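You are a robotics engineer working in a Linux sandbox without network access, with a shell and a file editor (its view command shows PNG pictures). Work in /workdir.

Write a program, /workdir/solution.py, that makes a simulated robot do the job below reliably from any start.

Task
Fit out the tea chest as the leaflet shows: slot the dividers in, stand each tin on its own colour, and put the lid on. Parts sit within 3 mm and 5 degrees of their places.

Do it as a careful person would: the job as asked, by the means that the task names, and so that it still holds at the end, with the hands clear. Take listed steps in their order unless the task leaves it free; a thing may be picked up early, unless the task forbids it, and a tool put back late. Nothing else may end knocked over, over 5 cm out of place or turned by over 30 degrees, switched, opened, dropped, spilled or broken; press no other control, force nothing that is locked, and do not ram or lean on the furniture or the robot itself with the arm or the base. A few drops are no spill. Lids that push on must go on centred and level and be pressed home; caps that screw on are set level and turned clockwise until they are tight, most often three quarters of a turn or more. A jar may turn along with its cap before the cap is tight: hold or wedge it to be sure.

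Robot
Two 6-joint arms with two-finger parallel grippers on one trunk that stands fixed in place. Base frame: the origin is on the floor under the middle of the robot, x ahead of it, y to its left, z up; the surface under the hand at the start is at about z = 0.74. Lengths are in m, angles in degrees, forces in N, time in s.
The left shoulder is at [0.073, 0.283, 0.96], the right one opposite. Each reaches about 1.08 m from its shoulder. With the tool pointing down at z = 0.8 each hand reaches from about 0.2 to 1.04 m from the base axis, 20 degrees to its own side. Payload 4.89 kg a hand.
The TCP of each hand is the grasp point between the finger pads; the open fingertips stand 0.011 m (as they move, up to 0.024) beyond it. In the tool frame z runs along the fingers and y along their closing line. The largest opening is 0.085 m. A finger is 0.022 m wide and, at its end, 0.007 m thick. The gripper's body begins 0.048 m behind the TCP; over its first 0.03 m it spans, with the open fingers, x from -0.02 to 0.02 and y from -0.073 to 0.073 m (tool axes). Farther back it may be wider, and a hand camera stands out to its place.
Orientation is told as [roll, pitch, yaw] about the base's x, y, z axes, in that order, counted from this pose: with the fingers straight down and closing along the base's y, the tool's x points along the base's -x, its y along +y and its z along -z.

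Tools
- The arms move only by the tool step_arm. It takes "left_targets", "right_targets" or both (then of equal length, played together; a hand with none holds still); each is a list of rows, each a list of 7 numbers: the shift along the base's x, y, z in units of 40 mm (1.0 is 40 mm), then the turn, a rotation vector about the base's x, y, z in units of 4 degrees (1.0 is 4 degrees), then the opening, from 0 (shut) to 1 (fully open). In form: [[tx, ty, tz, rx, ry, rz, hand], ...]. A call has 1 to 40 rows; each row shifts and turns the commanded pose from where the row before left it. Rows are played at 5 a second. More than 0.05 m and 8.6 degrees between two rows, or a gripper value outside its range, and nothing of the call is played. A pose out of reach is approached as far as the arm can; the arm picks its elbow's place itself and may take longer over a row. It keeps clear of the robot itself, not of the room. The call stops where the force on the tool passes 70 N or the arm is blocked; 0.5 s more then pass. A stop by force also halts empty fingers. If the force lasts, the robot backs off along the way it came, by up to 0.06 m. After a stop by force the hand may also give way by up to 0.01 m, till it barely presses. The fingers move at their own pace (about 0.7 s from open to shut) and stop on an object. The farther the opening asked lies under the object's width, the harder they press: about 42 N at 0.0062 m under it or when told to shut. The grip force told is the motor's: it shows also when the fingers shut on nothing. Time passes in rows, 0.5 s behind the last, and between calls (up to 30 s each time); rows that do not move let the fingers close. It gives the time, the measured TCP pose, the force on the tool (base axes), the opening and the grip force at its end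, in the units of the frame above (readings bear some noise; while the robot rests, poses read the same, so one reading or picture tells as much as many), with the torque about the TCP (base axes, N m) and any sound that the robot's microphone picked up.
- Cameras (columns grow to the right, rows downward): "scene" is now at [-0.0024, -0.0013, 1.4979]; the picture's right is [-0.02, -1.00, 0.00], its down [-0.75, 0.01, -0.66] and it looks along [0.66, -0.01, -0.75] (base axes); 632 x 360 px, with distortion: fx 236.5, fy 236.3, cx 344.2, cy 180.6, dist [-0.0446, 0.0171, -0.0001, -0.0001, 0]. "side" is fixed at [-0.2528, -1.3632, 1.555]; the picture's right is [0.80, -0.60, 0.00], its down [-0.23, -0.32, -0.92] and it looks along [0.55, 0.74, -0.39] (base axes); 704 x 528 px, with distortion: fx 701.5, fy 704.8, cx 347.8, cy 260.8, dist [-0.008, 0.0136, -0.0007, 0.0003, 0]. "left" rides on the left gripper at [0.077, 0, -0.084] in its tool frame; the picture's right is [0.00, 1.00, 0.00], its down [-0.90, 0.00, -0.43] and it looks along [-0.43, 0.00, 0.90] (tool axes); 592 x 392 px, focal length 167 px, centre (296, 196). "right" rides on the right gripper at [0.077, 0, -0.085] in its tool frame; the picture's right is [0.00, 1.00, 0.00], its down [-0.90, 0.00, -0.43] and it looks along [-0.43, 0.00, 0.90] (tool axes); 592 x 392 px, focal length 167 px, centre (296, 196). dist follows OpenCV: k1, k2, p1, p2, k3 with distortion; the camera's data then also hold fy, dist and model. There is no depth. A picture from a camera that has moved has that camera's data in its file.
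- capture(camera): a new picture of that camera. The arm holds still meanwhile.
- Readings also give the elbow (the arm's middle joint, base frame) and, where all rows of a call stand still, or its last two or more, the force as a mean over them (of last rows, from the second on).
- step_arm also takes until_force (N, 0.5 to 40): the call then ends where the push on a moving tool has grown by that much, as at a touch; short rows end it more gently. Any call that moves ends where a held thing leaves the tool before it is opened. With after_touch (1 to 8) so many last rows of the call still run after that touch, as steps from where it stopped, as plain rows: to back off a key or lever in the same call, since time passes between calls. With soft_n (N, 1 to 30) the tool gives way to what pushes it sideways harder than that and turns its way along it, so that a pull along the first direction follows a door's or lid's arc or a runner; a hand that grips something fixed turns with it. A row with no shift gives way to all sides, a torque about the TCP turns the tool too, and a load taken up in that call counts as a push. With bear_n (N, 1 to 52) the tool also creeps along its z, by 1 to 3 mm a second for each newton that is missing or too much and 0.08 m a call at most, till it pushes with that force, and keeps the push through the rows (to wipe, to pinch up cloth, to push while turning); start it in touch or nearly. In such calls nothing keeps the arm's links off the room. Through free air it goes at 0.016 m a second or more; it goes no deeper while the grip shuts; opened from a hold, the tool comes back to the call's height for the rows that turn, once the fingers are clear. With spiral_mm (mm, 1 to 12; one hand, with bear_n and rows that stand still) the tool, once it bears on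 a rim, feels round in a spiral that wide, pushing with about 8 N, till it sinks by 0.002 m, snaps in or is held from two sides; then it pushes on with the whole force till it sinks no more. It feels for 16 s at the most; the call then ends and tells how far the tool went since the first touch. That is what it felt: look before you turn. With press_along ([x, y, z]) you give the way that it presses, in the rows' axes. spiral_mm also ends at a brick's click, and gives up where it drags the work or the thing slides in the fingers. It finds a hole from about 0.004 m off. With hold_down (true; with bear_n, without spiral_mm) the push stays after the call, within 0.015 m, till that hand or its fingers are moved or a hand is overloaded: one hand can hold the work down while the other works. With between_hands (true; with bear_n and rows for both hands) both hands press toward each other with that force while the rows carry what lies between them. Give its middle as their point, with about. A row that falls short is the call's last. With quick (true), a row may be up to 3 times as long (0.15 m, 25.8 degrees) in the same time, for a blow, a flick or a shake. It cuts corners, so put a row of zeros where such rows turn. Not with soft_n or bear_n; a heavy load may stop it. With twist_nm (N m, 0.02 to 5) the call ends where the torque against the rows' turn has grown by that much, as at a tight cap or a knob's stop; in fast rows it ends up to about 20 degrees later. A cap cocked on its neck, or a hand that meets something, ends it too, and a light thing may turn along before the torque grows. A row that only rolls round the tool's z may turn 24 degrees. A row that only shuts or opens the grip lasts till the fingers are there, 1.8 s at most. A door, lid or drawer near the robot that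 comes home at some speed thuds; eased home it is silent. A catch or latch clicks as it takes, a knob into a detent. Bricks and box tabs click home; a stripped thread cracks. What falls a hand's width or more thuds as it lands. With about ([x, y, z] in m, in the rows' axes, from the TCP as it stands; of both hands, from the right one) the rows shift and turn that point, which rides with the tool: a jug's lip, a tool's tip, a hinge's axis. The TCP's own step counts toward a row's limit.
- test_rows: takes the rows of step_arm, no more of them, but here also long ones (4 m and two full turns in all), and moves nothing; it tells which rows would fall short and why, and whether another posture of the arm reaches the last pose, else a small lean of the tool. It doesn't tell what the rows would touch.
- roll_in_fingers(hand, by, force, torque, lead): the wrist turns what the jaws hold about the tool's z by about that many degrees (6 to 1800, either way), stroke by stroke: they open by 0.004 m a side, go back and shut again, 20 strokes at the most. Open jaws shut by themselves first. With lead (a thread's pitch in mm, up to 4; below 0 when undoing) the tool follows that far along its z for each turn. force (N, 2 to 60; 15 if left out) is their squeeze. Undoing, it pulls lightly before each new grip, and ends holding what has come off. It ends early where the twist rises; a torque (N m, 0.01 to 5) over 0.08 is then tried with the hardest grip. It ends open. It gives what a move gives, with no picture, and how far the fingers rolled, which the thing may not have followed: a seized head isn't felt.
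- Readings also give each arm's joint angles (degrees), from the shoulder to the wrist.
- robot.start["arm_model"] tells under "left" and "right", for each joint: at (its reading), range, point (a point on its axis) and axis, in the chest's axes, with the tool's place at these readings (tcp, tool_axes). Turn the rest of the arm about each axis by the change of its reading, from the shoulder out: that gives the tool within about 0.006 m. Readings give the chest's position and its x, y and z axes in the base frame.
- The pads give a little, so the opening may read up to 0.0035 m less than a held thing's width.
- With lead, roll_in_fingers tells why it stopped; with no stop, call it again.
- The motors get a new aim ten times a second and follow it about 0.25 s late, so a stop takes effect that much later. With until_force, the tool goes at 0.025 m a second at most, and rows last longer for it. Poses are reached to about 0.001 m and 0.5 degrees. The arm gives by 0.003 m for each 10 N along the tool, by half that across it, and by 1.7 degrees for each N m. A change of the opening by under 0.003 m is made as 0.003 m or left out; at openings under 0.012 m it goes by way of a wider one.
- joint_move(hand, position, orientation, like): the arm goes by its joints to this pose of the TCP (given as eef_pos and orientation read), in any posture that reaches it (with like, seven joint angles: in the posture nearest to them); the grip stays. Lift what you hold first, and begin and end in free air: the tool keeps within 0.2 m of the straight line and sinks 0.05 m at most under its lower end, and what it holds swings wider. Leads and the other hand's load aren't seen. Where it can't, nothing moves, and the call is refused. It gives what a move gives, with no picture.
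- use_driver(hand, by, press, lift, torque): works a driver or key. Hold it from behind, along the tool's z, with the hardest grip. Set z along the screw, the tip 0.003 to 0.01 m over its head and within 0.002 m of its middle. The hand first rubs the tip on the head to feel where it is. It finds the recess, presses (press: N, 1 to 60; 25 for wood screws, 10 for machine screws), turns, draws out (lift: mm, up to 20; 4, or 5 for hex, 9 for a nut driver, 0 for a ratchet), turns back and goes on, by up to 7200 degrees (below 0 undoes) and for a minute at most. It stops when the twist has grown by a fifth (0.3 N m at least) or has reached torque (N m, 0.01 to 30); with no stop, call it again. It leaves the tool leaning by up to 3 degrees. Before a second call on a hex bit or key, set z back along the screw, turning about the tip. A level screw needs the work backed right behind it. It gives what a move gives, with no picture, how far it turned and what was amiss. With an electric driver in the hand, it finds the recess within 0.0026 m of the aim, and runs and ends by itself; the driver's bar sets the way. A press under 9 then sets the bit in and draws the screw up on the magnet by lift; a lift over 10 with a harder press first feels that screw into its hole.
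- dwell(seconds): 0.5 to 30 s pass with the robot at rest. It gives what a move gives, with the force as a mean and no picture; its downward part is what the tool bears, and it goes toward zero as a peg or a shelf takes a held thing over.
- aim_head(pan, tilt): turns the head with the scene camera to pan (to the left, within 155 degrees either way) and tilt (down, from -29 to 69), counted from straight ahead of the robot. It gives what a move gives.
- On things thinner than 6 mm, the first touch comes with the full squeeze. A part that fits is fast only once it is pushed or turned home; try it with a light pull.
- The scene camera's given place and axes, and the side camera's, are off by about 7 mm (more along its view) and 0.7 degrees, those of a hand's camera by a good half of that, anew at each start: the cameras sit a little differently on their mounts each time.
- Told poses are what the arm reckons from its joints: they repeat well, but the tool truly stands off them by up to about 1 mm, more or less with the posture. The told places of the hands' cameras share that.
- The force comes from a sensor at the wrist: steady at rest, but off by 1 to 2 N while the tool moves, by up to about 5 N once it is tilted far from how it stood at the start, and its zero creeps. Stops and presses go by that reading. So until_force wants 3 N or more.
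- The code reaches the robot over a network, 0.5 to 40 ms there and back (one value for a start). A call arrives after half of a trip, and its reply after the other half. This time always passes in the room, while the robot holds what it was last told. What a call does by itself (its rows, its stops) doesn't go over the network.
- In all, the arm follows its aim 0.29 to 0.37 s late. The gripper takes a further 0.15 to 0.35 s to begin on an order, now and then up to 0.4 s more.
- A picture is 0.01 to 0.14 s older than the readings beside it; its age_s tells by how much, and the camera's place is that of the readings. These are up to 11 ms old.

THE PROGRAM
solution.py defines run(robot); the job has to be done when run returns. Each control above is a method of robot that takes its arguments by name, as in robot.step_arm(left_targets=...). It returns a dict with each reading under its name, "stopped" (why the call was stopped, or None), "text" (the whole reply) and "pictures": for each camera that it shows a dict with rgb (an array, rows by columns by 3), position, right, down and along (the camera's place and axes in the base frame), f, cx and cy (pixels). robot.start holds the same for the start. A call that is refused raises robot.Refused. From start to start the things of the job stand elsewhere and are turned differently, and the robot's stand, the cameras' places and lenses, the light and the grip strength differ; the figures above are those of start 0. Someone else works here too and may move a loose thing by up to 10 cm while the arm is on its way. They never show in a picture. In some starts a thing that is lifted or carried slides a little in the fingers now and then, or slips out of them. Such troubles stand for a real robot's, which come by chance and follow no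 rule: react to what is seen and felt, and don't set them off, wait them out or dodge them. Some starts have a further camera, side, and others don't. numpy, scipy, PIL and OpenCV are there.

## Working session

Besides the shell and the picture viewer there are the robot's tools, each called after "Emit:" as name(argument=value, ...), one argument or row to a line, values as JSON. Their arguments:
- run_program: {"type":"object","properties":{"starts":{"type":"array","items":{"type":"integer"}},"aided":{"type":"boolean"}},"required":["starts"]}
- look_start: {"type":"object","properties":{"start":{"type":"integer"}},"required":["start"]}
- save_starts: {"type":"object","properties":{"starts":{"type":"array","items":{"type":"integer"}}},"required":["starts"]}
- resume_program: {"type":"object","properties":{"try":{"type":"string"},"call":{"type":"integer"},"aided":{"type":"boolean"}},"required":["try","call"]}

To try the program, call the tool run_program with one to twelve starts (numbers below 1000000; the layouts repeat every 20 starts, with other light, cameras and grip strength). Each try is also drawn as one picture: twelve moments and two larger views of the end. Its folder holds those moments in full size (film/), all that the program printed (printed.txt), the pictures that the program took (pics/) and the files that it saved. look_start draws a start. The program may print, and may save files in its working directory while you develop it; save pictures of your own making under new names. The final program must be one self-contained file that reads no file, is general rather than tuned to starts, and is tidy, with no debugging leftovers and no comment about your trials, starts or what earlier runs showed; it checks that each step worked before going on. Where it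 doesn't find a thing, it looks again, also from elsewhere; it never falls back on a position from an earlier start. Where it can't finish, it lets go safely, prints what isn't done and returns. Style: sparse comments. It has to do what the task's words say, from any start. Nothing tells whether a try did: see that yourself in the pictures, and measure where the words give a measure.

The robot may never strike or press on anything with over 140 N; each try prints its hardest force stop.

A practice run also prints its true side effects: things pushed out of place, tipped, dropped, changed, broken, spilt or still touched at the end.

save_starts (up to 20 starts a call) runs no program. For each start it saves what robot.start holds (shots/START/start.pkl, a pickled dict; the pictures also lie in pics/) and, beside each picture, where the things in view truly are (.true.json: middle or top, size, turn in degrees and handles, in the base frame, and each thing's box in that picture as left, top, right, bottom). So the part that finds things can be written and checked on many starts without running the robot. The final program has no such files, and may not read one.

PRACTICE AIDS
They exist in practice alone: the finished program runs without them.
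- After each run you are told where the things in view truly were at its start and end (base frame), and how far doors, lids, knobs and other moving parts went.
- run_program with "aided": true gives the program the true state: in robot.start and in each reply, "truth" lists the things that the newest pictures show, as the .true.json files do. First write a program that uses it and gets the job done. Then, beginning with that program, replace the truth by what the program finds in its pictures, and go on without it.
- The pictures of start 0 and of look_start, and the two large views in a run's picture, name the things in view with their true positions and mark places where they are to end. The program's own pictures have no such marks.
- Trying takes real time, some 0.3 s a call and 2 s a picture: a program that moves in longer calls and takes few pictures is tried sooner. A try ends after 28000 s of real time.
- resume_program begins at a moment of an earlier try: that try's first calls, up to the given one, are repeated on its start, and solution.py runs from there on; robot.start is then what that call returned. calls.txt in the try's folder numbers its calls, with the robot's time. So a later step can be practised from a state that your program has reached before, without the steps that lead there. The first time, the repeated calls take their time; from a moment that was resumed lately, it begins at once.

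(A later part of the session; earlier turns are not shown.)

```bash
cd /workdir; cat > show_truth.py <<'E'
import json,pickle,glob
for s in range(20):
    T={}
    for f in glob.glob(f'shots/{s}/pics/*.true.json'):
        for t in json.load(open(f))['things']:
            T[(t['name'],tuple(t['centre']))]=t
    st=pickle.load(open(f'shots/{s}/start.pkl','rb'))
    print('---',s,list(st['pictures']),st['left_eef_pos'],st['right_eef_pos'],st['head pan, tilt'],st['chest position'],[ (p['rgb'].shape[:2],p['f']) for p in st['pictures'].values()])
    for k,t in sorted(T.items()):
        if 'tin' in t['name'] and s>0: continue
        print('  ',t['name'],t['centre'],t['size'],t['yaw'],t['tilt'],t['foot_top_z'])
    print('   tins',[(t['name'][:-4],t['centre'][0],t['centre'][1],t['foot_top_z'][0]) for k,t in sorted(T.items()) if 'tin' in t['name']], set(tuple(t['size']) for k,t in T.items() if 'tin' in t['name']))
E
python3 show_truth.py
```

```text
--- 0 ['scene', 'right', 'left', 'side'] [0.6413, 0.3398, 0.9903] [0.6246, -0.2004, 0.9873] [-0.9, 48.6] [-0.0002, -0.0001, 0.9601] [((360, 632), 236.5), ((392, 592), 166.9), ((392, 592), 166.9), ((528, 704), 701.5)]
   assam tin [0.664, 0.346, 0.772] [0.044, 0.044, 0.056] -57.0 0 [0.744, 0.8]
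   berry tin [0.508, 0.182, 0.768] [0.044, 0.044, 0.056] -42.0 0 [0.74, 0.796]
   camomile tin [0.751, 0.278, 0.772] [0.044, 0.044, 0.056] -57.0 0 [0.744, 0.8]
   cream tray [0.674, 0.269, 0.747] [0.25, 0.25, 0.014] -83.0 0 [0.74, 0.754]
   ginger tin [0.587, 0.337, 0.772] [0.044, 0.044, 0.056] -108.0 0 [0.744, 0.8]
   glazed lid [0.674, -0.378, 0.776] [0.21, 0.198, 0.064] -90.0 0 [0.744, 0.808]
   long divider [0.672, -0.173, 0.76] [0.189, 0.004, 0.032] 0.0 0 [0.744, 0.776]
   long divider [0.673, -0.201, 0.76] [0.189, 0.004, 0.032] 0.0 0 [0.744, 0.776]
   mint tin [0.606, 0.182, 0.772] [0.044, 0.044, 0.056] -74.0 0 [0.744, 0.8]
   oolong tin [0.575, 0.258, 0.772] [0.044, 0.044, 0.056] -16.0 0 [0.744, 0.8]
   rooibos tin [0.675, 0.246, 0.772] [0.044, 0.044, 0.056] -106.0 0 [0.744, 0.8]
   rose tin [0.742, 0.356, 0.772] [0.044, 0.044, 0.056] -74.0 0 [0.744, 0.8]
   sencha tin [0.761, 0.201, 0.772] [0.044, 0.044, 0.056] -108.0 0 [0.744, 0.8]
   short divider [0.673, -0.257, 0.76] [0.177, 0.004, 0.032] 0.0 0 [0.744, 0.776]
   short divider [0.673, -0.229, 0.76] [0.177, 0.004, 0.032] 0.0 0 [0.744, 0.776]
   tea chest [0.613, -0.015, 0.761] [0.21, 0.198, 0.043] -172.0 0 [0.74, 0.783]
   tins [('assam', 0.664, 0.346, 0.744), ('berry', 0.508, 0.182, 0.74), ('camomile', 0.751, 0.278, 0.744), ('ginger', 0.587, 0.337, 0.744), ('mint', 0.606, 0.182, 0.744), ('oolong', 0.575, 0.258, 0.744), ('rooibos', 0.675, 0.246, 0.744), ('rose', 0.742, 0.356, 0.744), ('sencha', 0.761, 0.201, 0.744)] {(0.044, 0.044, 0.056)}
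--- 1 ['scene', 'right', 'left', 'side'] [0.4901, 0.4253, 1.0183] [0.56, -0.0134, 1.0883] [2.8, 49.8] [0.0, -0.0, 0.9601] [((360, 632), 328.2), ((392, 592), 166.9), ((392, 592), 166.9), ((528, 704), 576.6)]
   cream tray [0.635, 0.354, 0.747] [0.25, 0.25, 0.014] -96.0 0 [0.74, 0.754]
   glazed lid [0.655, -0.302, 0.776] [0.21, 0.198, 0.064] -101.0 0 [0.744, 0.808]
   long divider [0.688, -0.128, 0.76] [0.189, 0.004, 0.032] -11.0 0 [0.744, 0.776]
   long divider [0.693, -0.101, 0.76] [0.189, 0.004, 0.032] -11.0 0 [0.744, 0.776]
   short divider [0.678, -0.183, 0.76] [0.177, 0.004, 0.032] -11.0 0 [0.744, 0.776]
   short divider [0.683, -0.156, 0.76] [0.177, 0.004, 0.032] -11.0 0 [0.744, 0.776]
   tea chest [0.65, 0.083, 0.761] [0.21, 0.198, 0.043] -90.0 0 [0.74, 0.783]
   tins [('assam', 0.642, 0.432, 0.744), ('berry', 0.557, 0.362, 0.744), ('camomile', 0.712, 0.346, 0.744), ('ginger', 0.565, 0.439, 0.744), ('mint', 0.549, 0.284, 0.744), ('oolong', 0.635, 0.354, 0.744), ('rooibos', 0.627, 0.276, 0.744), ('rose', 0.72, 0.424, 0.744), ('sencha', 0.705, 0.269, 0.744)] {(0.044, 0.044, 0.056)}
--- 2 ['scene', 'right', 'left', 'side'] [0.6097, 0.4742, 1.0148] [0.5831, -0.1835, 1.0299] [-9.2, 49.2] [0.0, -0.0001, 0.96] [((360, 632), 242.5), ((392, 592), 166.9), ((392, 592), 166.9), ((528, 704), 701.5)]
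   black tray [0.669, -0.317, 0.747] [0.345, 0.23, 0.014] -94.0 0 [0.74, 0.754]
   glazed lid [0.665, -0.377, 0.776] [0.21, 0.198, 0.064] -94.0 0 [0.744, 0.808]
   long divider [0.677, -0.2, 0.76] [0.189, 0.004, 0.032] -4.0 0 [0.744, 0.776]
   long divider [0.679, -0.172, 0.76] [0.189, 0.004, 0.032] -4.0 0 [0.744, 0.776]
   short divider [0.673, -0.256, 0.76] [0.177, 0.004, 0.032] -4.0 0 [0.744, 0.776]
   short divider [0.675, -0.228, 0.76] [0.177, 0.004, 0.032] -4.0 0 [0.744, 0.776]
   tea chest [0.643, 0.003, 0.761] [0.21, 0.198, 0.043] 172.0 0 [0.74, 0.783]
   tins [('assam', 0.718, 0.36, 0.744), ('berry', 0.55, 0.264, 0.74), ('camomile', 0.784, 0.272, 0.744), ('ginger', 0.641, 0.372, 0.744), ('mint', 0.619, 0.217, 0.744), ('oolong', 0.682, 0.281, 0.744), ('rooibos', 0.696, 0.206, 0.744), ('rose', 0.796, 0.349, 0.744), ('sencha', 0.794, 0.186, 0.744)] {(0.044, 0.044, 0.056)}
--- 3 ['scene', 'right', 'left', 'side'] [0.5225, 0.394, 1.0147] [0.5468, -0.124, 0.9929] [-10.0, 51.2] [-0.0001, 0.0, 0.96] [((360, 632), 277.0), ((392, 592), 166.9), ((392, 592), 166.9), ((528, 704), 701.5)]
   black tray [0.611, -0.318, 0.747] [0.345, 0.23, 0.014] -95.0 0 [0.74, 0.754]
   glazed lid [0.606, -0.377, 0.776] [0.21, 0.198, 0.064] -95.0 0 [0.744, 0.808]
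   long divider [0.621, -0.201, 0.76] [0.189, 0.004, 0.032] -5.0 0 [0.744, 0.776]
   long divider [0.624, -0.173, 0.76] [0.189, 0.004, 0.032] -5.0 0 [0.744, 0.776]
   short divider [0.616, -0.257, 0.76] [0.177, 0.004, 0.032] -5.0 0 [0.744, 0.776]
   short divider [0.619, -0.229, 0.76] [0.177, 0.004, 0.032] -5.0 0 [0.744, 0.776]
   tea chest [0.633, -0.01, 0.761] [0.21, 0.198, 0.043] -91.0 0 [0.74, 0.783]
   tins [('assam', 0.654, 0.333, 0.744), ('berry', 0.509, 0.143, 0.74), ('camomile', 0.735, 0.257, 0.744), ('ginger', 0.576, 0.331, 0.744), ('mint', 0.565, 0.24, 0.744), ('oolong', 0.657, 0.255, 0.744), ('rooibos', 0.659, 0.177, 0.744), ('rose', 0.732, 0.335, 0.744), ('sencha', 0.727, 0.164, 0.744)] {(0.044, 0.044, 0.056)}
--- 4 ['scene', 'right', 'left', 'side'] [0.4978, 0.3802, 1.0357] [0.552, -0.096, 1.0797] [-6.5, 51.3] [-0.0002, 0.0001, 0.9602] [((360, 632), 293.6), ((392, 592), 166.9), ((392, 592), 166.9), ((528, 704), 701.5)]
   cream tray [0.671, 0.266, 0.747] [0.25, 0.25, 0.014] -93.0 0 [0.74, 0.754]
   glazed lid [0.566, -0.379, 0.776] [0.21, 0.198, 0.064] -82.0 0 [0.744, 0.808]
   long divider [0.538, -0.176, 0.76] [0.189, 0.004, 0.032] 8.0 0 [0.744, 0.776]
   long divider [0.542, -0.204, 0.76] [0.189, 0.004, 0.032] 8.0 0 [0.744, 0.776]
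   short divider [0.546, -0.231, 0.76] [0.177, 0.004, 0.032] 8.0 0 [0.744, 0.776]
   short divider [0.549, -0.259, 0.76] [0.177, 0.004, 0.032] 8.0 0 [0.744, 0.776]
   tea chest [0.541, -0.001, 0.761] [0.21, 0.198, 0.043] 87.0 0 [0.74, 0.783]
   tins [('assam', 0.675, 0.344, 0.744), ('berry', 0.508, 0.253, 0.74), ('camomile', 0.766, 0.267, 0.744), ('ginger', 0.597, 0.347, 0.744), ('mint', 0.59, 0.192, 0.744), ('oolong', 0.671, 0.266, 0.744), ('rooibos', 0.662, 0.176, 0.744), ('rose', 0.753, 0.34, 0.744), ('sencha', 0.746, 0.184, 0.744)] {(0.044, 0.044, 0.056)}
--- 5 ['scene', 'right', 'left', 'side'] [0.5973, 0.4654, 1.075] [0.6669, -0.1799, 1.0389] [-1.4, 50.1] [-0.0001, -0.0, 0.96] [((360, 632), 311.6), ((392, 592), 166.9), ((392, 592), 166.9), ((528, 704), 675.0)]
   black tray [0.676, -0.321, 0.747] [0.345, 0.23, 0.014] -96.0 0 [0.74, 0.754]
   glazed lid [0.67, -0.381, 0.776] [0.21, 0.198, 0.064] -96.0 0 [0.744, 0.808]
   long divider [0.688, -0.205, 0.76] [0.189, 0.004, 0.032] -6.0 0 [0.744, 0.776]
   long divider [0.69, -0.177, 0.76] [0.189, 0.004, 0.032] -6.0 0 [0.744, 0.776]
   short divider [0.682, -0.261, 0.76] [0.177, 0.004, 0.032] -6.0 0 [0.744, 0.776]
   short divider [0.685, -0.233, 0.76] [0.177, 0.004, 0.032] -6.0 0 [0.744, 0.776]
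   tea chest [0.621, 0.028, 0.761] [0.21, 0.198, 0.043] -77.0 0 [0.74, 0.783]
   tins [('assam', 0.657, 0.387, 0.744), ('berry', 0.579, 0.309, 0.744), ('camomile', 0.735, 0.309, 0.744), ('ginger', 0.579, 0.387, 0.744), ('mint', 0.623, 0.23, 0.744), ('oolong', 0.657, 0.309, 0.744), ('rooibos', 0.509, 0.238, 0.74), ('rose', 0.735, 0.387, 0.744), ('sencha', 0.734, 0.231, 0.744)] {(0.044, 0.044, 0.056)}
--- 6 ['scene', 'right', 'left', 'side'] [0.5177, 0.407, 1.0565] [0.5358, -0.1661, 1.0275] [-1.9, 49.7] [0.0, -0.0001, 0.9602] [((360, 632), 262.9), ((392, 592), 166.9), ((392, 592), 166.9), ((528, 704), 701.5)]
   cream tray [0.608, 0.301, 0.747] [0.25, 0.25, 0.014] -83.0 0 [0.74, 0.754]
   glazed lid [0.667, -0.377, 0.776] [0.21, 0.198, 0.064] -88.0 0 [0.744, 0.808]
   long divider [0.661, -0.172, 0.76] [0.189, 0.004, 0.032] 2.0 0 [0.744, 0.776]
   long divider [0.662, -0.2, 0.76] [0.189, 0.004, 0.032] 2.0 0 [0.744, 0.776]
   short divider [0.662, -0.228, 0.76] [0.177, 0.004, 0.032] 2.0 0 [0.744, 0.776]
   short divider [0.663, -0.256, 0.76] [0.177, 0.004, 0.032] 2.0 0 [0.744, 0.776]
   tea chest [0.636, -0.001, 0.761] [0.21, 0.198, 0.043] -84.0 0 [0.74, 0.783]
   tins [('assam', 0.598, 0.378, 0.744), ('berry', 0.53, 0.291, 0.744), ('camomile', 0.685, 0.311, 0.744), ('ginger', 0.52, 0.368, 0.744), ('mint', 0.54, 0.214, 0.744), ('oolong', 0.608, 0.301, 0.744), ('rooibos', 0.618, 0.224, 0.744), ('rose', 0.675, 0.388, 0.744), ('sencha', 0.688, 0.211, 0.744)] {(0.044, 0.044, 0.056)}
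--- 7 ['scene', 'right', 'left', 'side'] [0.5629, 0.398, 1.0105] [0.5594, -0.0334, 1.0151] [6.7, 47.4] [0.0001, 0.0001, 0.96] [((360, 632), 270.7), ((392, 592), 166.9), ((392, 592), 166.9), ((528, 704), 701.5)]
   cream tray [0.727, 0.358, 0.747] [0.25, 0.25, 0.014] -86.0 0 [0.74, 0.754]
   glazed lid [0.709, -0.277, 0.776] [0.21, 0.198, 0.064] -92.0 0 [0.744, 0.808]
   long divider [0.714, -0.1, 0.76] [0.189, 0.004, 0.032] -2.0 0 [0.744, 0.776]
   long divider [0.715, -0.072, 0.76] [0.189, 0.004, 0.032] -2.0 0 [0.744, 0.776]
   short divider [0.713, -0.156, 0.76] [0.177, 0.004, 0.032] -2.0 0 [0.744, 0.776]
   short divider [0.714, -0.128, 0.76] [0.177, 0.004, 0.032] -2.0 0 [0.744, 0.776]
   tea chest [0.685, 0.091, 0.761] [0.21, 0.198, 0.043] -89.0 0 [0.74, 0.783]
   tins [('assam', 0.721, 0.436, 0.744), ('berry', 0.649, 0.353, 0.744), ('camomile', 0.804, 0.364, 0.744), ('ginger', 0.643, 0.43, 0.744), ('mint', 0.655, 0.275, 0.744), ('oolong', 0.727, 0.358, 0.744), ('rooibos', 0.732, 0.281, 0.744), ('rose', 0.799, 0.442, 0.744), ('sencha', 0.81, 0.287, 0.744)] {(0.044, 0.044, 0.056)}
--- 8 ['scene', 'right', 'left', 'side'] [0.4724, 0.4097, 1.0737] [0.5505, -0.1049, 1.0839] [-3.4, 50.3] [-0.0, -0.0002, 0.9601] [((360, 632), 287.5), ((392, 592), 166.9), ((392, 592), 166.9), ((528, 704), 701.5)]
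   black tray [0.575, -0.27, 0.747] [0.345, 0.23, 0.014] -90.0 0 [0.74, 0.754]
   glazed lid [0.575, -0.33, 0.776] [0.21, 0.198, 0.064] -90.0 0 [0.744, 0.808]
   long divider [0.574, -0.153, 0.76] [0.189, 0.004, 0.032] 0.0 0 [0.744, 0.776]
   long divider [0.574, -0.125, 0.76] [0.189, 0.004, 0.032] 0.0 0 [0.744, 0.776]
   short divider [0.574, -0.209, 0.76] [0.177, 0.004, 0.032] 0.0 0 [0.744, 0.776]
   short divider [0.574, -0.181, 0.76] [0.177, 0.004, 0.032] 0.0 0 [0.744, 0.776]
   tea chest [0.645, 0.034, 0.761] [0.21, 0.198, 0.043] -96.0 0 [0.74, 0.783]
   tins [('assam', 0.651, 0.401, 0.744), ('berry', 0.568, 0.31, 0.744), ('camomile', 0.743, 0.339, 0.744), ('ginger', 0.575, 0.386, 0.744), ('mint', 0.604, 0.233, 0.744), ('oolong', 0.666, 0.324, 0.744), ('rooibos', 0.679, 0.226, 0.744), ('rose', 0.728, 0.416, 0.744), ('sencha', 0.757, 0.262, 0.744)] {(0.044, 0.044, 0.056)}
--- 9 ['scene', 'right', 'left', 'side'] [0.6055, 0.3587, 1.0225] [0.6225, -0.1477, 1.0738] [-8.0, 48.9] [0.0001, -0.0, 0.9599] [((360, 632), 260.5), ((392, 592), 166.9), ((392, 592), 166.9), ((528, 704), 646.3)]
   cream tray [0.682, 0.284, 0.747] [0.25, 0.25, 0.014] -86.0 0 [0.74, 0.754]
   glazed lid [0.632, -0.373, 0.776] [0.21, 0.198, 0.064] -90.0 0 [0.744, 0.808]
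   long divider [0.634, -0.196, 0.76] [0.189, 0.004, 0.032] 0.0 0 [0.744, 0.776]
   long divider [0.634, -0.168, 0.76] [0.189, 0.004, 0.032] 0.0 0 [0.744, 0.776]
   short divider [0.633, -0.252, 0.76] [0.177, 0.004, 0.032] 0.0 0 [0.744, 0.776]
   short divider [0.633, -0.224, 0.76] [0.177, 0.004, 0.032] 0.0 0 [0.744, 0.776]
   tea chest [0.655, 0.007, 0.761] [0.21, 0.198, 0.043] -96.0 0 [0.74, 0.783]
   tins [('assam', 0.677, 0.362, 0.744), ('berry', 0.604, 0.278, 0.744), ('camomile', 0.778, 0.287, 0.744), ('ginger', 0.599, 0.356, 0.744), ('mint', 0.59, 0.187, 0.744), ('oolong', 0.682, 0.284, 0.744), ('rooibos', 0.688, 0.206, 0.744), ('rose', 0.754, 0.367, 0.744), ('sencha', 0.766, 0.212, 0.744)] {(0.044, 0.044, 0.056)}
--- 10 ['scene', 'right', 'left', 'side'] [0.5081, 0.415, 1.0225] [0.6273, -0.0975, 1.043] [4.8, 48.2] [-0.0001, 0.0001, 0.96] [((360, 632), 290.6), ((392, 592), 166.9), ((392, 592), 166.9), ((528, 704), 671.1)]
   cream tray [0.658, 0.38, 0.747] [0.25, 0.25, 0.014] -84.0 0 [0.74, 0.754]
   glazed lid [0.717, -0.281, 0.776] [0.21, 0.198, 0.064] -88.0 0 [0.744, 0.808]
   long divider [0.712, -0.076, 0.76] [0.189, 0.004, 0.032] 2.0 0 [0.744, 0.776]
   long divider [0.713, -0.104, 0.76] [0.189, 0.004, 0.032] 2.0 0 [0.744, 0.776]
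   short divider [0.713, -0.132, 0.76] [0.177, 0.004, 0.032] 2.0 0 [0.744, 0.776]
   short divider [0.714, -0.16, 0.76] [0.177, 0.004, 0.032] 2.0 0 [0.744, 0.776]
   tea chest [0.653, 0.104, 0.761] [0.21, 0.198, 0.043] -93.0 0 [0.74, 0.783]
   tins [('assam', 0.65, 0.458, 0.744), ('berry', 0.58, 0.373, 0.744), ('camomile', 0.735, 0.388, 0.744), ('ginger', 0.572, 0.45, 0.744), ('mint', 0.587, 0.295, 0.744), ('oolong', 0.658, 0.38, 0.744), ('rooibos', 0.673, 0.284, 0.744), ('rose', 0.728, 0.465, 0.744), ('sencha', 0.743, 0.31, 0.744)] {(0.044, 0.044, 0.056)}
--- 11 ['scene', 'right', 'left', 'side'] [0.6006, 0.5107, 1.0453] [0.5604, -0.0193, 1.0796] [1.2, 52.4] [0.0, 0.0, 0.9603] [((360, 632), 328.3), ((392, 592), 166.9), ((392, 592), 166.9), ((528, 704), 701.5)]
   cream tray [0.604, 0.389, 0.747] [0.25, 0.25, 0.014] -91.0 0 [0.74, 0.754]
   glazed lid [0.614, -0.295, 0.776] [0.21, 0.198, 0.064] -97.0 0 [0.744, 0.808]
   long divider [0.636, -0.12, 0.76] [0.189, 0.004, 0.032] -7.0 0 [0.744, 0.776]
   long divider [0.639, -0.092, 0.76] [0.189, 0.004, 0.032] -7.0 0 [0.744, 0.776]
   short divider [0.629, -0.175, 0.76] [0.177, 0.004, 0.032] -7.0 0 [0.744, 0.776]
   short divider [0.632, -0.148, 0.76] [0.177, 0.004, 0.032] -7.0 0 [0.744, 0.776]
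   tea chest [0.517, 0.108, 0.761] [0.21, 0.198, 0.043] -102.0 0 [0.74, 0.783]
   tins [('assam', 0.606, 0.467, 0.744), ('berry', 0.526, 0.391, 0.744), ('camomile', 0.698, 0.388, 0.744), ('ginger', 0.528, 0.469, 0.744), ('mint', 0.504, 0.305, 0.744), ('oolong', 0.604, 0.389, 0.744), ('rooibos', 0.603, 0.302, 0.744), ('rose', 0.684, 0.465, 0.744), ('sencha', 0.67, 0.294, 0.744)] {(0.044, 0.044, 0.056)}
--- 12 ['scene', 'right', 'left', 'side'] [0.6299, 0.4762, 1.0102] [0.6055, -0.1912, 1.0913] [-2.5, 49.7] [0.0, -0.0001, 0.9602] [((360, 632), 265.1), ((392, 592), 166.9), ((392, 592), 166.9), ((528, 704), 563.9)]
   cream tray [0.633, 0.267, 0.747] [0.25, 0.25, 0.014] -91.0 0 [0.74, 0.754]
   glazed lid [0.657, -0.377, 0.776] [0.21, 0.198, 0.064] -87.0 0 [0.744, 0.808]
   long divider [0.647, -0.172, 0.76] [0.189, 0.004, 0.032] 3.0 0 [0.744, 0.776]
   long divider [0.649, -0.2, 0.76] [0.189, 0.004, 0.032] 3.0 0 [0.744, 0.776]
   short divider [0.65, -0.228, 0.76] [0.177, 0.004, 0.032] 3.0 0 [0.744, 0.776]
   short divider [0.651, -0.256, 0.76] [0.177, 0.004, 0.032] 3.0 0 [0.744, 0.776]
   tea chest [0.57, 0.011, 0.761] [0.21, 0.198, 0.043] -92.0 0 [0.74, 0.783]
   tins [('assam', 0.635, 0.345, 0.744), ('berry', 0.555, 0.269, 0.744), ('camomile', 0.711, 0.266, 0.744), ('ginger', 0.557, 0.347, 0.744), ('mint', 0.553, 0.191, 0.744), ('oolong', 0.633, 0.267, 0.744), ('rooibos', 0.631, 0.189, 0.744), ('rose', 0.713, 0.344, 0.744), ('sencha', 0.705, 0.167, 0.744)] {(0.044, 0.044, 0.056)}
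--- 13 ['scene', 'right', 'left', 'side'] [0.6161, 0.3422, 1.0855] [0.5311, -0.1796, 0.9964] [-5.4, 51.4] [0.0, 0.0001, 0.96] [((360, 632), 334.6), ((392, 592), 166.9), ((392, 592), 166.9), ((528, 704), 701.5)]
   black tray [0.614, -0.349, 0.747] [0.345, 0.23, 0.014] -102.0 0 [0.74, 0.754]
   glazed lid [0.601, -0.408, 0.776] [0.21, 0.198, 0.064] -102.0 0 [0.744, 0.808]
   long divider [0.638, -0.235, 0.76] [0.189, 0.004, 0.032] -12.0 0 [0.744, 0.776]
   long divider [0.643, -0.207, 0.76] [0.189, 0.004, 0.032] -12.0 0 [0.744, 0.776]
   short divider [0.626, -0.29, 0.76] [0.177, 0.004, 0.032] -12.0 0 [0.744, 0.776]
   short divider [0.632, -0.262, 0.76] [0.177, 0.004, 0.032] -12.0 0 [0.744, 0.776]
   tea chest [0.612, -0.02, 0.761] [0.21, 0.198, 0.043] -99.0 0 [0.74, 0.783]
   tins [('assam', 0.614, 0.345, 0.744), ('berry', 0.543, 0.26, 0.744), ('camomile', 0.699, 0.275, 0.744), ('ginger', 0.536, 0.338, 0.744), ('mint', 0.551, 0.183, 0.744), ('oolong', 0.621, 0.268, 0.744), ('rooibos', 0.628, 0.19, 0.744), ('rose', 0.691, 0.353, 0.744), ('sencha', 0.457, 0.155, 0.74)] {(0.044, 0.044, 0.056)}
--- 14 ['scene', 'right', 'left', 'side'] [0.4727, 0.3706, 1.0903] [0.6093, -0.1078, 1.0489] [5.0, 47.8] [-0.0, 0.0001, 0.9599] [((360, 632), 247.4), ((392, 592), 166.9), ((392, 592), 166.9), ((528, 704), 701.5)]
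   black tray [0.669, -0.268, 0.747] [0.345, 0.23, 0.014] -93.0 0 [0.74, 0.754]
   glazed lid [0.666, -0.328, 0.776] [0.21, 0.198, 0.064] -93.0 0 [0.744, 0.808]
   long divider [0.676, -0.152, 0.76] [0.189, 0.004, 0.032] -3.0 0 [0.744, 0.776]
   long divider [0.678, -0.124, 0.76] [0.189, 0.004, 0.032] -3.0 0 [0.744, 0.776]
   short divider [0.673, -0.208, 0.76] [0.177, 0.004, 0.032] -3.0 0 [0.744, 0.776]
   short divider [0.674, -0.18, 0.76] [0.177, 0.004, 0.032] -3.0 0 [0.744, 0.776]
   tea chest [0.649, 0.062, 0.761] [0.21, 0.198, 0.043] -83.0 0 [0.74, 0.783]
   tins [('assam', 0.633, 0.437, 0.744), ('berry', 0.553, 0.36, 0.744), ('camomile', 0.709, 0.358, 0.744), ('ginger', 0.555, 0.438, 0.744), ('mint', 0.549, 0.261, 0.744), ('oolong', 0.631, 0.359, 0.744), ('rooibos', 0.63, 0.281, 0.744), ('rose', 0.711, 0.436, 0.744), ('sencha', 0.714, 0.27, 0.744)] {(0.044, 0.044, 0.056)}
--- 15 ['scene', 'right', 'left', 'side'] [0.5302, 0.341, 1.0593] [0.535, -0.1658, 1.0777] [-4.8, 50.4] [0.0001, -0.0001, 0.9601] [((360, 632), 265.6), ((392, 592), 166.9), ((392, 592), 166.9), ((528, 704), 701.5)]
   cream tray [0.65, 0.27, 0.747] [0.25, 0.25, 0.014] -87.0 0 [0.74, 0.754]
   glazed lid [0.62, -0.398, 0.776] [0.21, 0.198, 0.064] -111.0 0 [0.744, 0.808]
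   long divider [0.683, -0.233, 0.76] [0.189, 0.004, 0.032] -21.0 0 [0.744, 0.776]
   long divider [0.693, -0.207, 0.76] [0.189, 0.004, 0.032] -21.0 0 [0.744, 0.776]
   short divider [0.663, -0.285, 0.76] [0.177, 0.004, 0.032] -21.0 0 [0.744, 0.776]
   short divider [0.673, -0.259, 0.76] [0.177, 0.004, 0.032] -21.0 0 [0.744, 0.776]
   tea chest [0.664, -0.003, 0.761] [0.21, 0.198, 0.043] -91.0 0 [0.74, 0.783]
   tins [('assam', 0.646, 0.348, 0.744), ('berry', 0.619, 0.268, 0.744), ('camomile', 0.748, 0.283, 0.744), ('ginger', 0.568, 0.343, 0.744), ('mint', 0.577, 0.187, 0.744), ('oolong', 0.645, 0.193, 0.744), ('rooibos', 0.506, 0.148, 0.74), ('rose', 0.723, 0.352, 0.744), ('sencha', 0.733, 0.197, 0.744)] {(0.044, 0.044, 0.056)}
--- 16 ['scene', 'right', 'left', 'side'] [0.52, 0.3261, 1.0709] [0.5497, -0.1102, 1.0679] [-7.8, 51.8] [0.0, -0.0001, 0.9601] [((360, 632), 321.9), ((392, 592), 166.9), ((392, 592), 166.9), ((528, 704), 620.9)]
   cream tray [0.586, 0.303, 0.747] [0.25, 0.25, 0.014] -87.0 0 [0.74, 0.754]
   glazed lid [0.568, -0.381, 0.776] [0.21, 0.198, 0.064] -96.0 0 [0.744, 0.808]
   long divider [0.587, -0.205, 0.76] [0.189, 0.004, 0.032] -6.0 0 [0.744, 0.776]
   long divider [0.59, -0.177, 0.76] [0.189, 0.004, 0.032] -6.0 0 [0.744, 0.776]
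   short divider [0.581, -0.26, 0.76] [0.177, 0.004, 0.032] -6.0 0 [0.744, 0.776]
   short divider [0.584, -0.233, 0.76] [0.177, 0.004, 0.032] -6.0 0 [0.744, 0.776]
   tea chest [0.557, -0.012, 0.761] [0.21, 0.198, 0.043] -89.0 0 [0.74, 0.783]
   tins [('assam', 0.582, 0.381, 0.744), ('berry', 0.508, 0.299, 0.744), ('camomile', 0.664, 0.307, 0.744), ('ginger', 0.504, 0.377, 0.744), ('mint', 0.512, 0.221, 0.744), ('oolong', 0.586, 0.303, 0.744), ('rooibos', 0.59, 0.225, 0.744), ('rose', 0.66, 0.385, 0.744), ('sencha', 0.668, 0.229, 0.744)] {(0.044, 0.044, 0.056)}
--- 17 ['scene', 'right', 'left', 'side'] [0.6237, 0.4864, 1.0188] [0.6735, -0.2111, 1.0132] [-2.7, 48.7] [0.0002, 0.0001, 0.9599] [((360, 632), 251.4), ((392, 592), 166.9), ((392, 592), 166.9), ((528, 704), 701.5)]
   black tray [0.672, -0.32, 0.747] [0.345, 0.23, 0.014] -94.0 0 [0.74, 0.754]
   glazed lid [0.668, -0.38, 0.776] [0.21, 0.198, 0.064] -94.0 0 [0.744, 0.808]
   long divider [0.68, -0.204, 0.76] [0.189, 0.004, 0.032] -4.0 0 [0.744, 0.776]
   long divider [0.682, -0.176, 0.76] [0.189, 0.004, 0.032] -4.0 0 [0.744, 0.776]
   short divider [0.677, -0.26, 0.76] [0.177, 0.004, 0.032] -4.0 0 [0.744, 0.776]
   short divider [0.679, -0.232, 0.76] [0.177, 0.004, 0.032] -4.0 0 [0.744, 0.776]
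   tea chest [0.624, 0.007, 0.761] [0.21, 0.198, 0.043] -96.0 0 [0.74, 0.783]
   tins [('assam', 0.677, 0.373, 0.744), ('berry', 0.59, 0.306, 0.744), ('camomile', 0.752, 0.295, 0.744), ('ginger', 0.6, 0.383, 0.744), ('mint', 0.581, 0.228, 0.744), ('oolong', 0.668, 0.296, 0.744), ('rooibos', 0.656, 0.227, 0.744), ('rose', 0.755, 0.364, 0.744), ('sencha', 0.736, 0.209, 0.744)] {(0.044, 0.044, 0.056)}
--- 18 ['scene', 'right', 'left', 'side'] [0.5694, 0.345, 1.0637] [0.5495, -0.1113, 1.0456] [-6.0, 49.7] [-0.0, -0.0003, 0.9602] [((360, 632), 296.4), ((392, 592), 166.9), ((392, 592), 166.9), ((528, 704), 598.3)]
   cream tray [0.657, 0.256, 0.747] [0.25, 0.25, 0.014] -95.0 0 [0.74, 0.754]
   glazed lid [0.651, -0.381, 0.776] [0.21, 0.198, 0.064] -91.0 0 [0.744, 0.808]
   long divider [0.654, -0.204, 0.76] [0.189, 0.004, 0.032] -1.0 0 [0.744, 0.776]
   long divider [0.654, -0.176, 0.76] [0.189, 0.004, 0.032] -1.0 0 [0.744, 0.776]
   short divider [0.653, -0.26, 0.76] [0.177, 0.004, 0.032] -1.0 0 [0.744, 0.776]
   short divider [0.653, -0.232, 0.76] [0.177, 0.004, 0.032] -1.0 0 [0.744, 0.776]
   tea chest [0.617, -0.014, 0.761] [0.21, 0.198, 0.043] -92.0 0 [0.74, 0.783]
   tins [('assam', 0.664, 0.333, 0.744), ('berry', 0.584, 0.239, 0.744), ('camomile', 0.647, 0.184, 0.744), ('ginger', 0.586, 0.34, 0.744), ('mint', 0.574, 0.163, 0.744), ('oolong', 0.502, 0.252, 0.74), ('rooibos', 0.647, 0.253, 0.744), ('rose', 0.742, 0.326, 0.744), ('sencha', 0.728, 0.171, 0.744)] {(0.044, 0.044, 0.056)}
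--- 19 ['scene', 'right', 'left', 'side'] [0.5811, 0.2948, 1.0932] [0.5405, -0.1502, 1.0952] [-10.8, 51.7] [-0.0001, -0.0002, 0.9601] [((360, 632), 258.6), ((392, 592), 166.9), ((392, 592), 166.9), ((528, 704), 701.5)]
   cream tray [0.66, 0.256, 0.747] [0.25, 0.25, 0.014] -91.0 0 [0.74, 0.754]
   glazed lid [0.57, -0.378, 0.776] [0.21, 0.198, 0.064] -92.0 0 [0.744, 0.808]
   long divider [0.576, -0.201, 0.76] [0.189, 0.004, 0.032] -2.0 0 [0.744, 0.776]
   long divider [0.576, -0.173, 0.76] [0.189, 0.004, 0.032] -2.0 0 [0.744, 0.776]
   short divider [0.574, -0.257, 0.76] [0.177, 0.004, 0.032] -2.0 0 [0.744, 0.776]
   short divider [0.575, -0.229, 0.76] [0.177, 0.004, 0.032] -2.0 0 [0.744, 0.776]
   tea chest [0.566, -0.002, 0.761] [0.21, 0.198, 0.043] -87.0 0 [0.74, 0.783]
   tins [('assam', 0.662, 0.334, 0.744), ('berry', 0.582, 0.258, 0.744), ('camomile', 0.738, 0.254, 0.744), ('ginger', 0.584, 0.336, 0.744), ('mint', 0.508, 0.298, 0.74), ('oolong', 0.577, 0.19, 0.744), ('rooibos', 0.658, 0.178, 0.744), ('rose', 0.74, 0.332, 0.744), ('sencha', 0.756, 0.162, 0.744)] {(0.044, 0.044, 0.056)}
```

```bash
cd /workdir; mkdir -p v; python3 -c "
import cv2,numpy as np
ims=[]
for s in range(20):
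    im=cv2.imread(f'shots/{s}/pics/000_scene.png')
    h,w=im.shape[:2]
    c=im[60:260,w//2-170:w//2+190]
    c=cv2.resize(c,(480,267))
    cv2.putText(c,str(s),(5,20),0,.7,(0,255,255),2)
    ims.append(c)
cv2.imwrite('v/a.png',np.vstack([np.hstack(ims[i:i+4]) for i in range(0,20,4)]))
"
```

```text
(no output)
```

View /workdir/v/a.png

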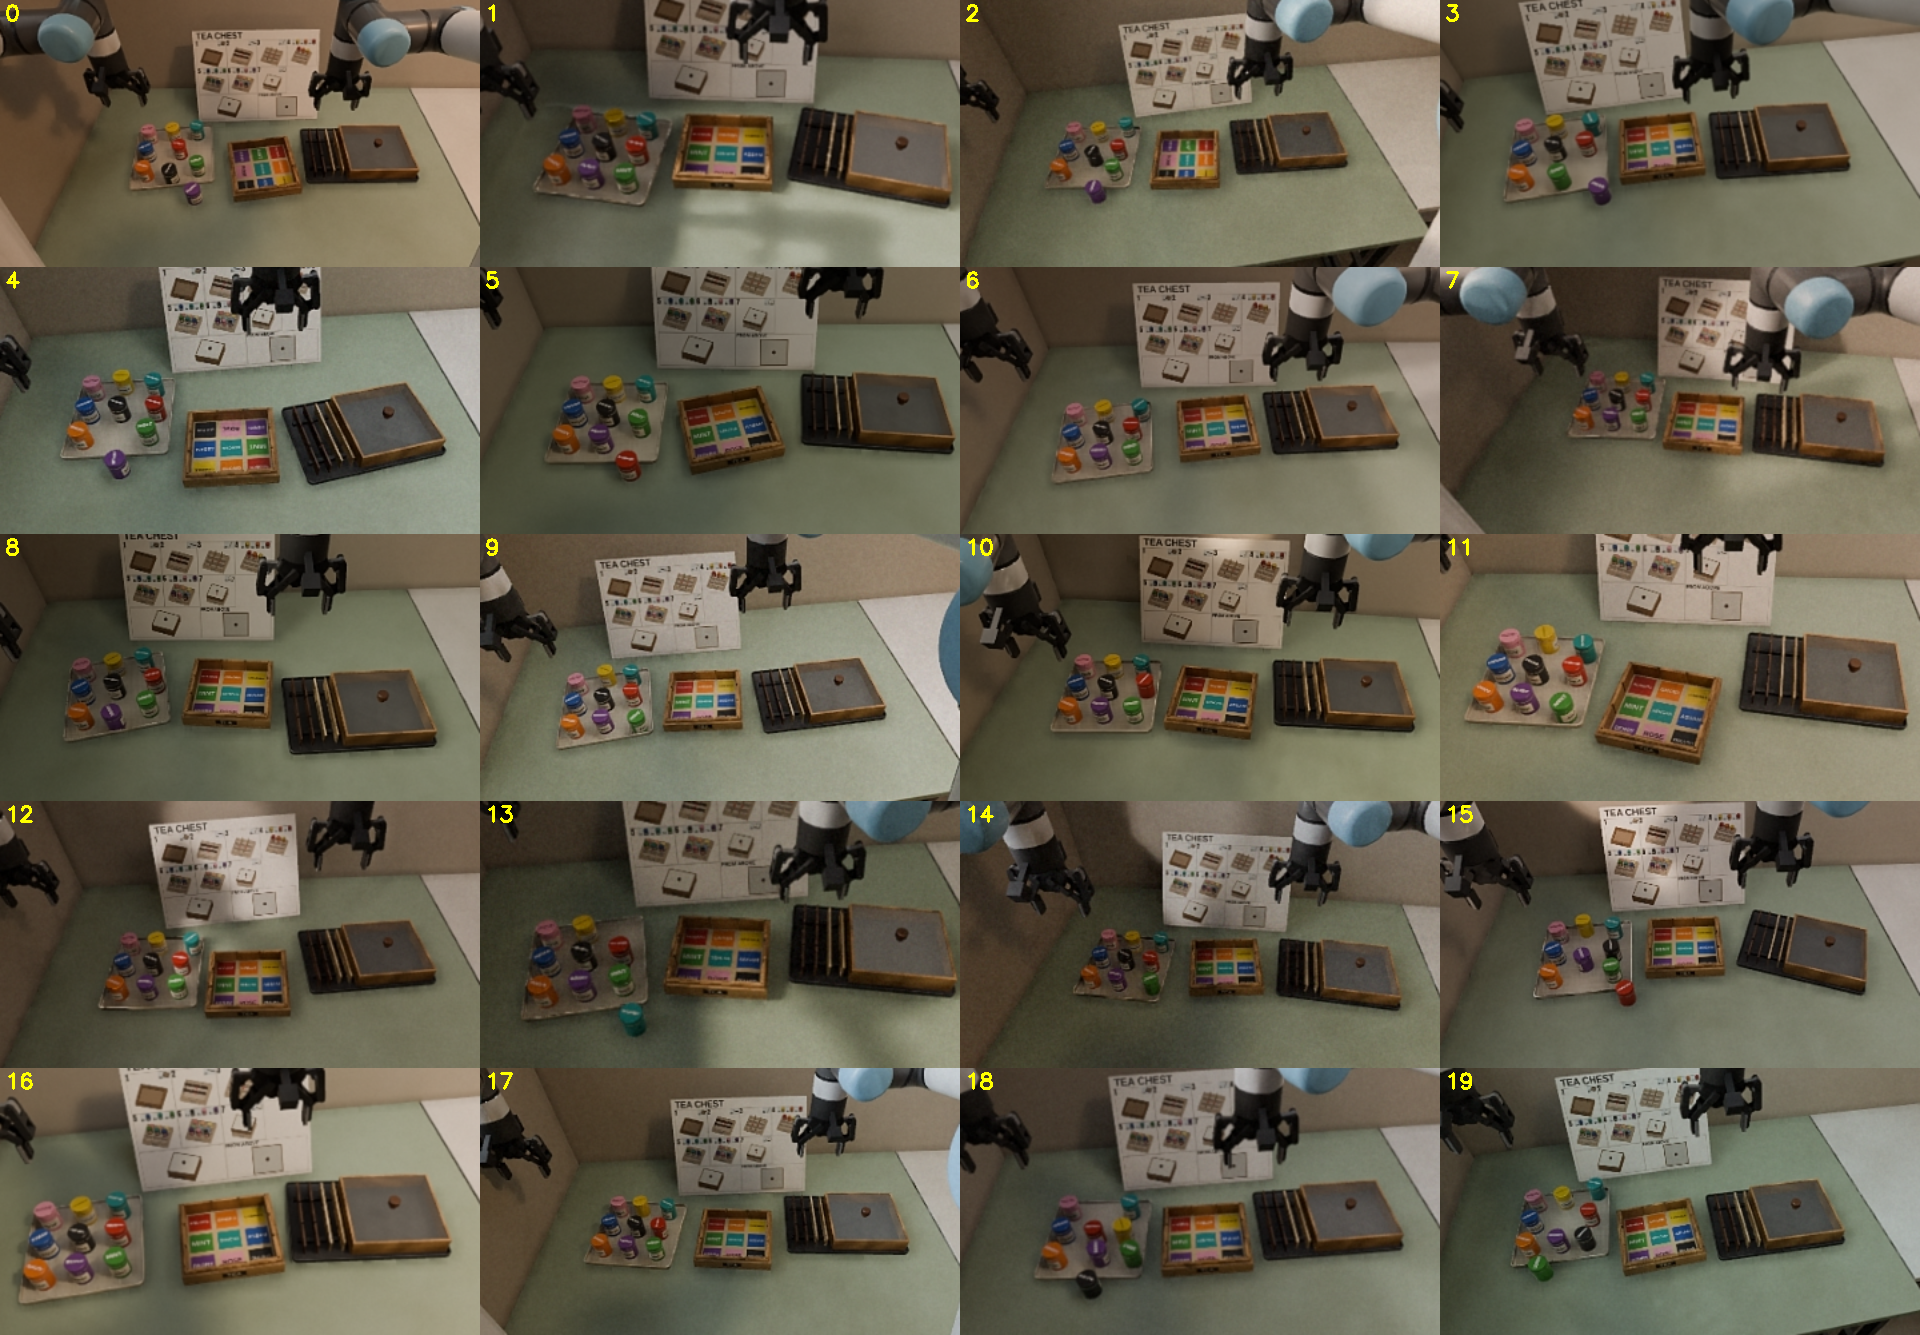

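```bash
cd /workdir; cat > lib0.py <<'E'
import numpy as np, cv2, pickle
from scipy.spatial.transform import Rotation as Rot
R0=np.diag([-1.,1,-1])
class Arm:
    def __init__(s,robot,side):
        s.robot,s.side=robot,side
        s.read(robot.start); s.p=s.pos.copy(); s.r=s.rot; s.g=min(1,s.width/0.085)
    def read(s,o):
        s.o=o
        s.pos=np.array(o[s.side+'_eef_pos']); s.rot=Rot.from_euler('xyz',o[s.side+'_orientation'],degrees=True)
        s.width=o[s.side+'_width']; s.force=np.array(o[s.side+'_wrist_force'])
    def move(s,p=None,rpy=None,g=None,v=0.03,w=7,hold=0,**kw):
        p=s.p if p is None else np.array(p,float)
        r=s.r if rpy is None else Rot.from_euler('xyz',rpy,degrees=True)
        if g is not None: s.g=g
        d=p-s.p; rv=(r*s.r.inv()).as_rotvec(degrees=True)
        n=int(max(1,np.ceil(np.linalg.norm(d)/v),np.ceil(np.linalg.norm(rv)/w)))
        rows=[[*(d/n/0.04),*(rv/n/4),s.g]]*n+[[0,0,0,0,0,0,s.g]]*hold
        rows=[[float(x) for x in r_] for r_ in rows]
        for i in range(0,len(rows),40):
            o=s.robot.step_arm(**{s.side+'_targets':rows[i:i+40]},**kw)
            s.read(o)
            if o['stopped']: break
        s.p,s.r=p,r
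        if o['stopped']: s.p,s.r=s.pos.copy(),s.rot
        print(s.side,'->',np.round(p,4),rpy,'got',s.pos,o[s.side+'_orientation'],s.width,s.force,o['stopped'],list(o['pictures']))
        return o
E
cat lib0.py > solution.py; cat >> solution.py <<'E'
def run(robot):
    R=Arm(robot,'right'); L=Arm(robot,'left')
    shots=[]
    def cap(c):
        o=robot.capture(camera=c); shots.append(o); return o
    o=L.move([0.6,0.42,1.0]); print(o['text'])
    o=cap('left'); print(o['text'])
    R.move([0.70,0.0,1.0],[0,-25,0]); cap('right')
    R.move([0.76,0.0,0.96],[0,-25,0]); cap('right')
    R.move([0.78,-0.07,0.96],[0,-25,0]); cap('right')
    R.move([0.78,0.07,0.96],[0,-25,0]); cap('right')
    R.move([0.76,0.07,0.87],[0,-15,0]); cap('right')
    R.move([0.76,-0.07,0.87],[0,-15,0]); cap('right')
    R.move([0.66,-0.015,0.86],[0,0,0]); cap('right')
    R.move([0.66,-0.015,0.82],[0,0,0]); cap('right')
    R.move([0.613,-0.015,0.82],[0,0,0]); cap('right')
    R.move([0.613,-0.015,0.84],[0,0,90]); cap('right')
    R.move([0.67,-0.15,0.85],[0,0,90]); cap('right')
    R.move([0.67,-0.15,0.82],[0,0,-90]); cap('right')
    R.move([0.67,-0.215,0.82],[0,0,0]); cap('right')
    R.move([0.72,-0.215,0.82],[0,0,0]); cap('right')
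    R.move([0.72,-0.215,0.88],[0,0,0]); cap('right')
    R.move([0.7,-0.378,0.86],[0,0,0]); cap('right')
    L.move([0.68,0.27,0.90]); cap('left')
    L.move([0.68,0.27,0.85]); cap('left')
    pickle.dump(shots,open('explore0.pkl','wb'))
E
```

```text
(no output)
```

Emit:
run_program(
  starts=[0],
  aided=true,
)

```text
start 0: the program ran to its end; ended at 36 s after 38 calls; force stops 0; side effects: none; picture: runs/002_start0/film.png
truly, at the start (base frame, m): tea chest middle [0.613, -0.015, 0.761], turned -172.0 degrees; long divider middle [0.672, -0.173, 0.76], turned 0.0 degrees; short divider middle [0.673, -0.229, 0.76], turned 0.0 degrees; long divider middle [0.673, -0.201, 0.76], turned 0.0 degrees; short divider middle [0.673, -0.257, 0.76], turned 0.0 degrees; rooibos tin middle [0.675, 0.246, 0.772], turned -106.0 degrees; ginger tin middle [0.587, 0.337, 0.772], turned -108.0 degrees; camomile tin middle [0.751, 0.278, 0.772], turned -57.0 degrees; mint tin middle [0.606, 0.182, 0.772], turned -74.0 degrees; sencha tin middle [0.761, 0.201, 0.772], turned -108.0 degrees; assam tin middle [0.664, 0.346, 0.772], turned -57.0 degrees; berry tin middle [0.508, 0.182, 0.768], turned -42.0 degrees; rose tin middle [0.742, 0.356, 0.772], turned -74.0 degrees; oolong tin middle [0.575, 0.258, 0.772], turned -16.0 degrees; glazed lid middle [0.674, -0.378, 0.776], turned -90.0 degrees; cream tray middle [0.674, 0.269, 0.747], turned -83.0 degrees
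truly, at the end (base frame, m): tea chest middle [0.613, -0.015, 0.761], turned -172.0 degrees; long divider middle [0.672, -0.173, 0.76], turned 0.0 degrees; short divider middle [0.673, -0.229, 0.76], turned 0.0 degrees; long divider middle [0.673, -0.201, 0.76], turned 0.0 degrees; short divider middle [0.673, -0.257, 0.76], turned 0.0 degrees; rooibos tin middle [0.675, 0.246, 0.772], turned -106.0 degrees; ginger tin middle [0.587, 0.337, 0.772], turned -108.0 degrees; camomile tin middle [0.751, 0.278, 0.772], turned -57.0 degrees; mint tin middle [0.606, 0.182, 0.772], turned -74.0 degrees; sencha tin middle [0.761, 0.201, 0.772], turned -108.0 degrees; assam tin middle [0.664, 0.346, 0.772], turned -57.0 degrees; berry tin middle [0.508, 0.182, 0.768], turned -42.0 degrees; rose tin middle [0.742, 0.356, 0.772], turned -74.0 degrees; oolong tin middle [0.575, 0.258, 0.772], turned -16.0 degrees; glazed lid middle [0.674, -0.378, 0.776], turned -90.0 degrees; cream tray middle [0.674, 0.269, 0.747], turned -83.0 degrees
ht_width: 0.0851
right_gripper_force: 0.1
right_joint angles: [8.5, 17.0, 0.0, 93.5, 110.4, 90.0, 8.5]
right_elbow: [0.1821, -0.3951, 1.3673]
left joints allow a turn about the tool's z of: [160.0, -190.0]
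chest position: [-0.0002, -0.0001, 0.9601]
chest axes: [[1.0, 0.0001, 0.0], [-0.0001, 1.0, 0.0], [0.0, 0.0, 1.0]]
head pan, tilt: [-0.9, 48.6]
taken
right -> [0.7 0.  1. ] [0, -25, 0] got [ 7.0020e-01 -1.0000e-04  1.0002e+00] [-0.1, -24.8, -0.3] 0.0851 [ 1.3 -1.4 -0.2] None []
right -> [0.76 0.   0.96] [0, -25, 0] got [ 7.599e-01 -5.000e-04  9.610e-01] [0.0, -24.8, -0.2] 0.0851 [ 0.9 -1.2  0.9] None []
right -> [ 0.78 -0.07  0.96] [0, -25, 0] got [ 0.7797 -0.0702  0.9603] [0.1, -24.8, -0.2] 0.0851 [ 1.2 -1.1  0.5] None []
right -> [0.78 0.07 0.96] [0, -25, 0] got [0.7802 0.0702 0.9604] [-0.1, -24.8, -0.2] 0.0851 [ 1.4 -1.5  0. ] None []
right -> [0.76 0.07 0.87] [0, -15, 0] got [0.7599 0.07   0.8702] [0.0, -15.1, 0.0] 0.0851 [ 1.3 -0.1  0.5] None []
right -> [ 0.76 -0.07  0.87] [0, -15, 0] got [ 0.7596 -0.0705  0.8705] [0.1, -15.2, 0.0] 0.0851 [ 1.6 -0.3  0.5] None []
right -> [ 0.66  -0.015  0.86 ] [0, 0, 0] got [ 0.6598 -0.015   0.8608] [0.0, 0.0, -0.1] 0.0851 [ 1.6 -0.4 -0.2] None []
right -> [ 0.66  -0.015  0.82 ] [0, 0, 0] got [ 0.6597 -0.0148  0.8205] [0.1, 0.1, -0.1] 0.0851 [0.8 0.2 0.1] None []
right -> [ 0.613 -0.015  0.82 ] [0, 0, 0] got [ 0.6127 -0.0152  0.8201] [0.1, 0.0, -0.1] 0.0851 [ 1.3 -0.3 -0.1] None []
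right -> [ 0.613 -0.015  0.84 ] [0, 0, 90] got [ 0.6131 -0.0154  0.8404] [0.0, -0.2, 90.1] 0.0851 [ 0.7 -0.1  0. ] None []
right -> [ 0.67 -0.15  0.85] [0, 0, 90] got [ 0.6702 -0.1502  0.8498] [0.1, -0.3, 90.0] 0.0851 [ 1.2  0.2 -0.3] None []
right -> [ 0.67 -0.15  0.82] [0, 0, -90] got [ 0.6699 -0.15    0.8187] [0.0, -0.2, -90.1] 0.0851 [0.9 0.3 0.1] None []
right -> [ 0.67  -0.215  0.82 ] [0, 0, 0] got [ 0.6696 -0.2151  0.8188] [0.1, -0.2, -0.1] 0.0851 [0.7 0.4 0.1] None []
right -> [ 0.72  -0.215  0.82 ] [0, 0, 0] got [ 0.7201 -0.2153  0.8186] [0.1, 0.0, -0.3] 0.0851 [0.2 0.  0.1] None []
right -> [ 0.72  -0.215  0.88 ] [0, 0, 0] got [ 0.7199 -0.2155  0.8782] [0.1, -0.2, -0.3] 0.0851 [ 1.4 -0.3 -0.7] None []
right -> [ 0.7   -0.378  0.86 ] [0, 0, 0] got [ 0.7002 -0.3782  0.8584] [0.2, -0.2, -0.2] 0.0851 [ 1.3  0.4 -0.5] None []
left -> [0.68 0.27 0.9 ] None got [0.6797 0.2701 0.8997] [0.1, 0.0, 0.0] 0.0851 [-0.5 -0.1  0.7] None []
left -> [0.68 0.27 0.85] None got [0.68   0.27   0.8496] [0.0, 0.0, 0.0] 0.0851 [-0.8  0.6 -0.1] None []
```

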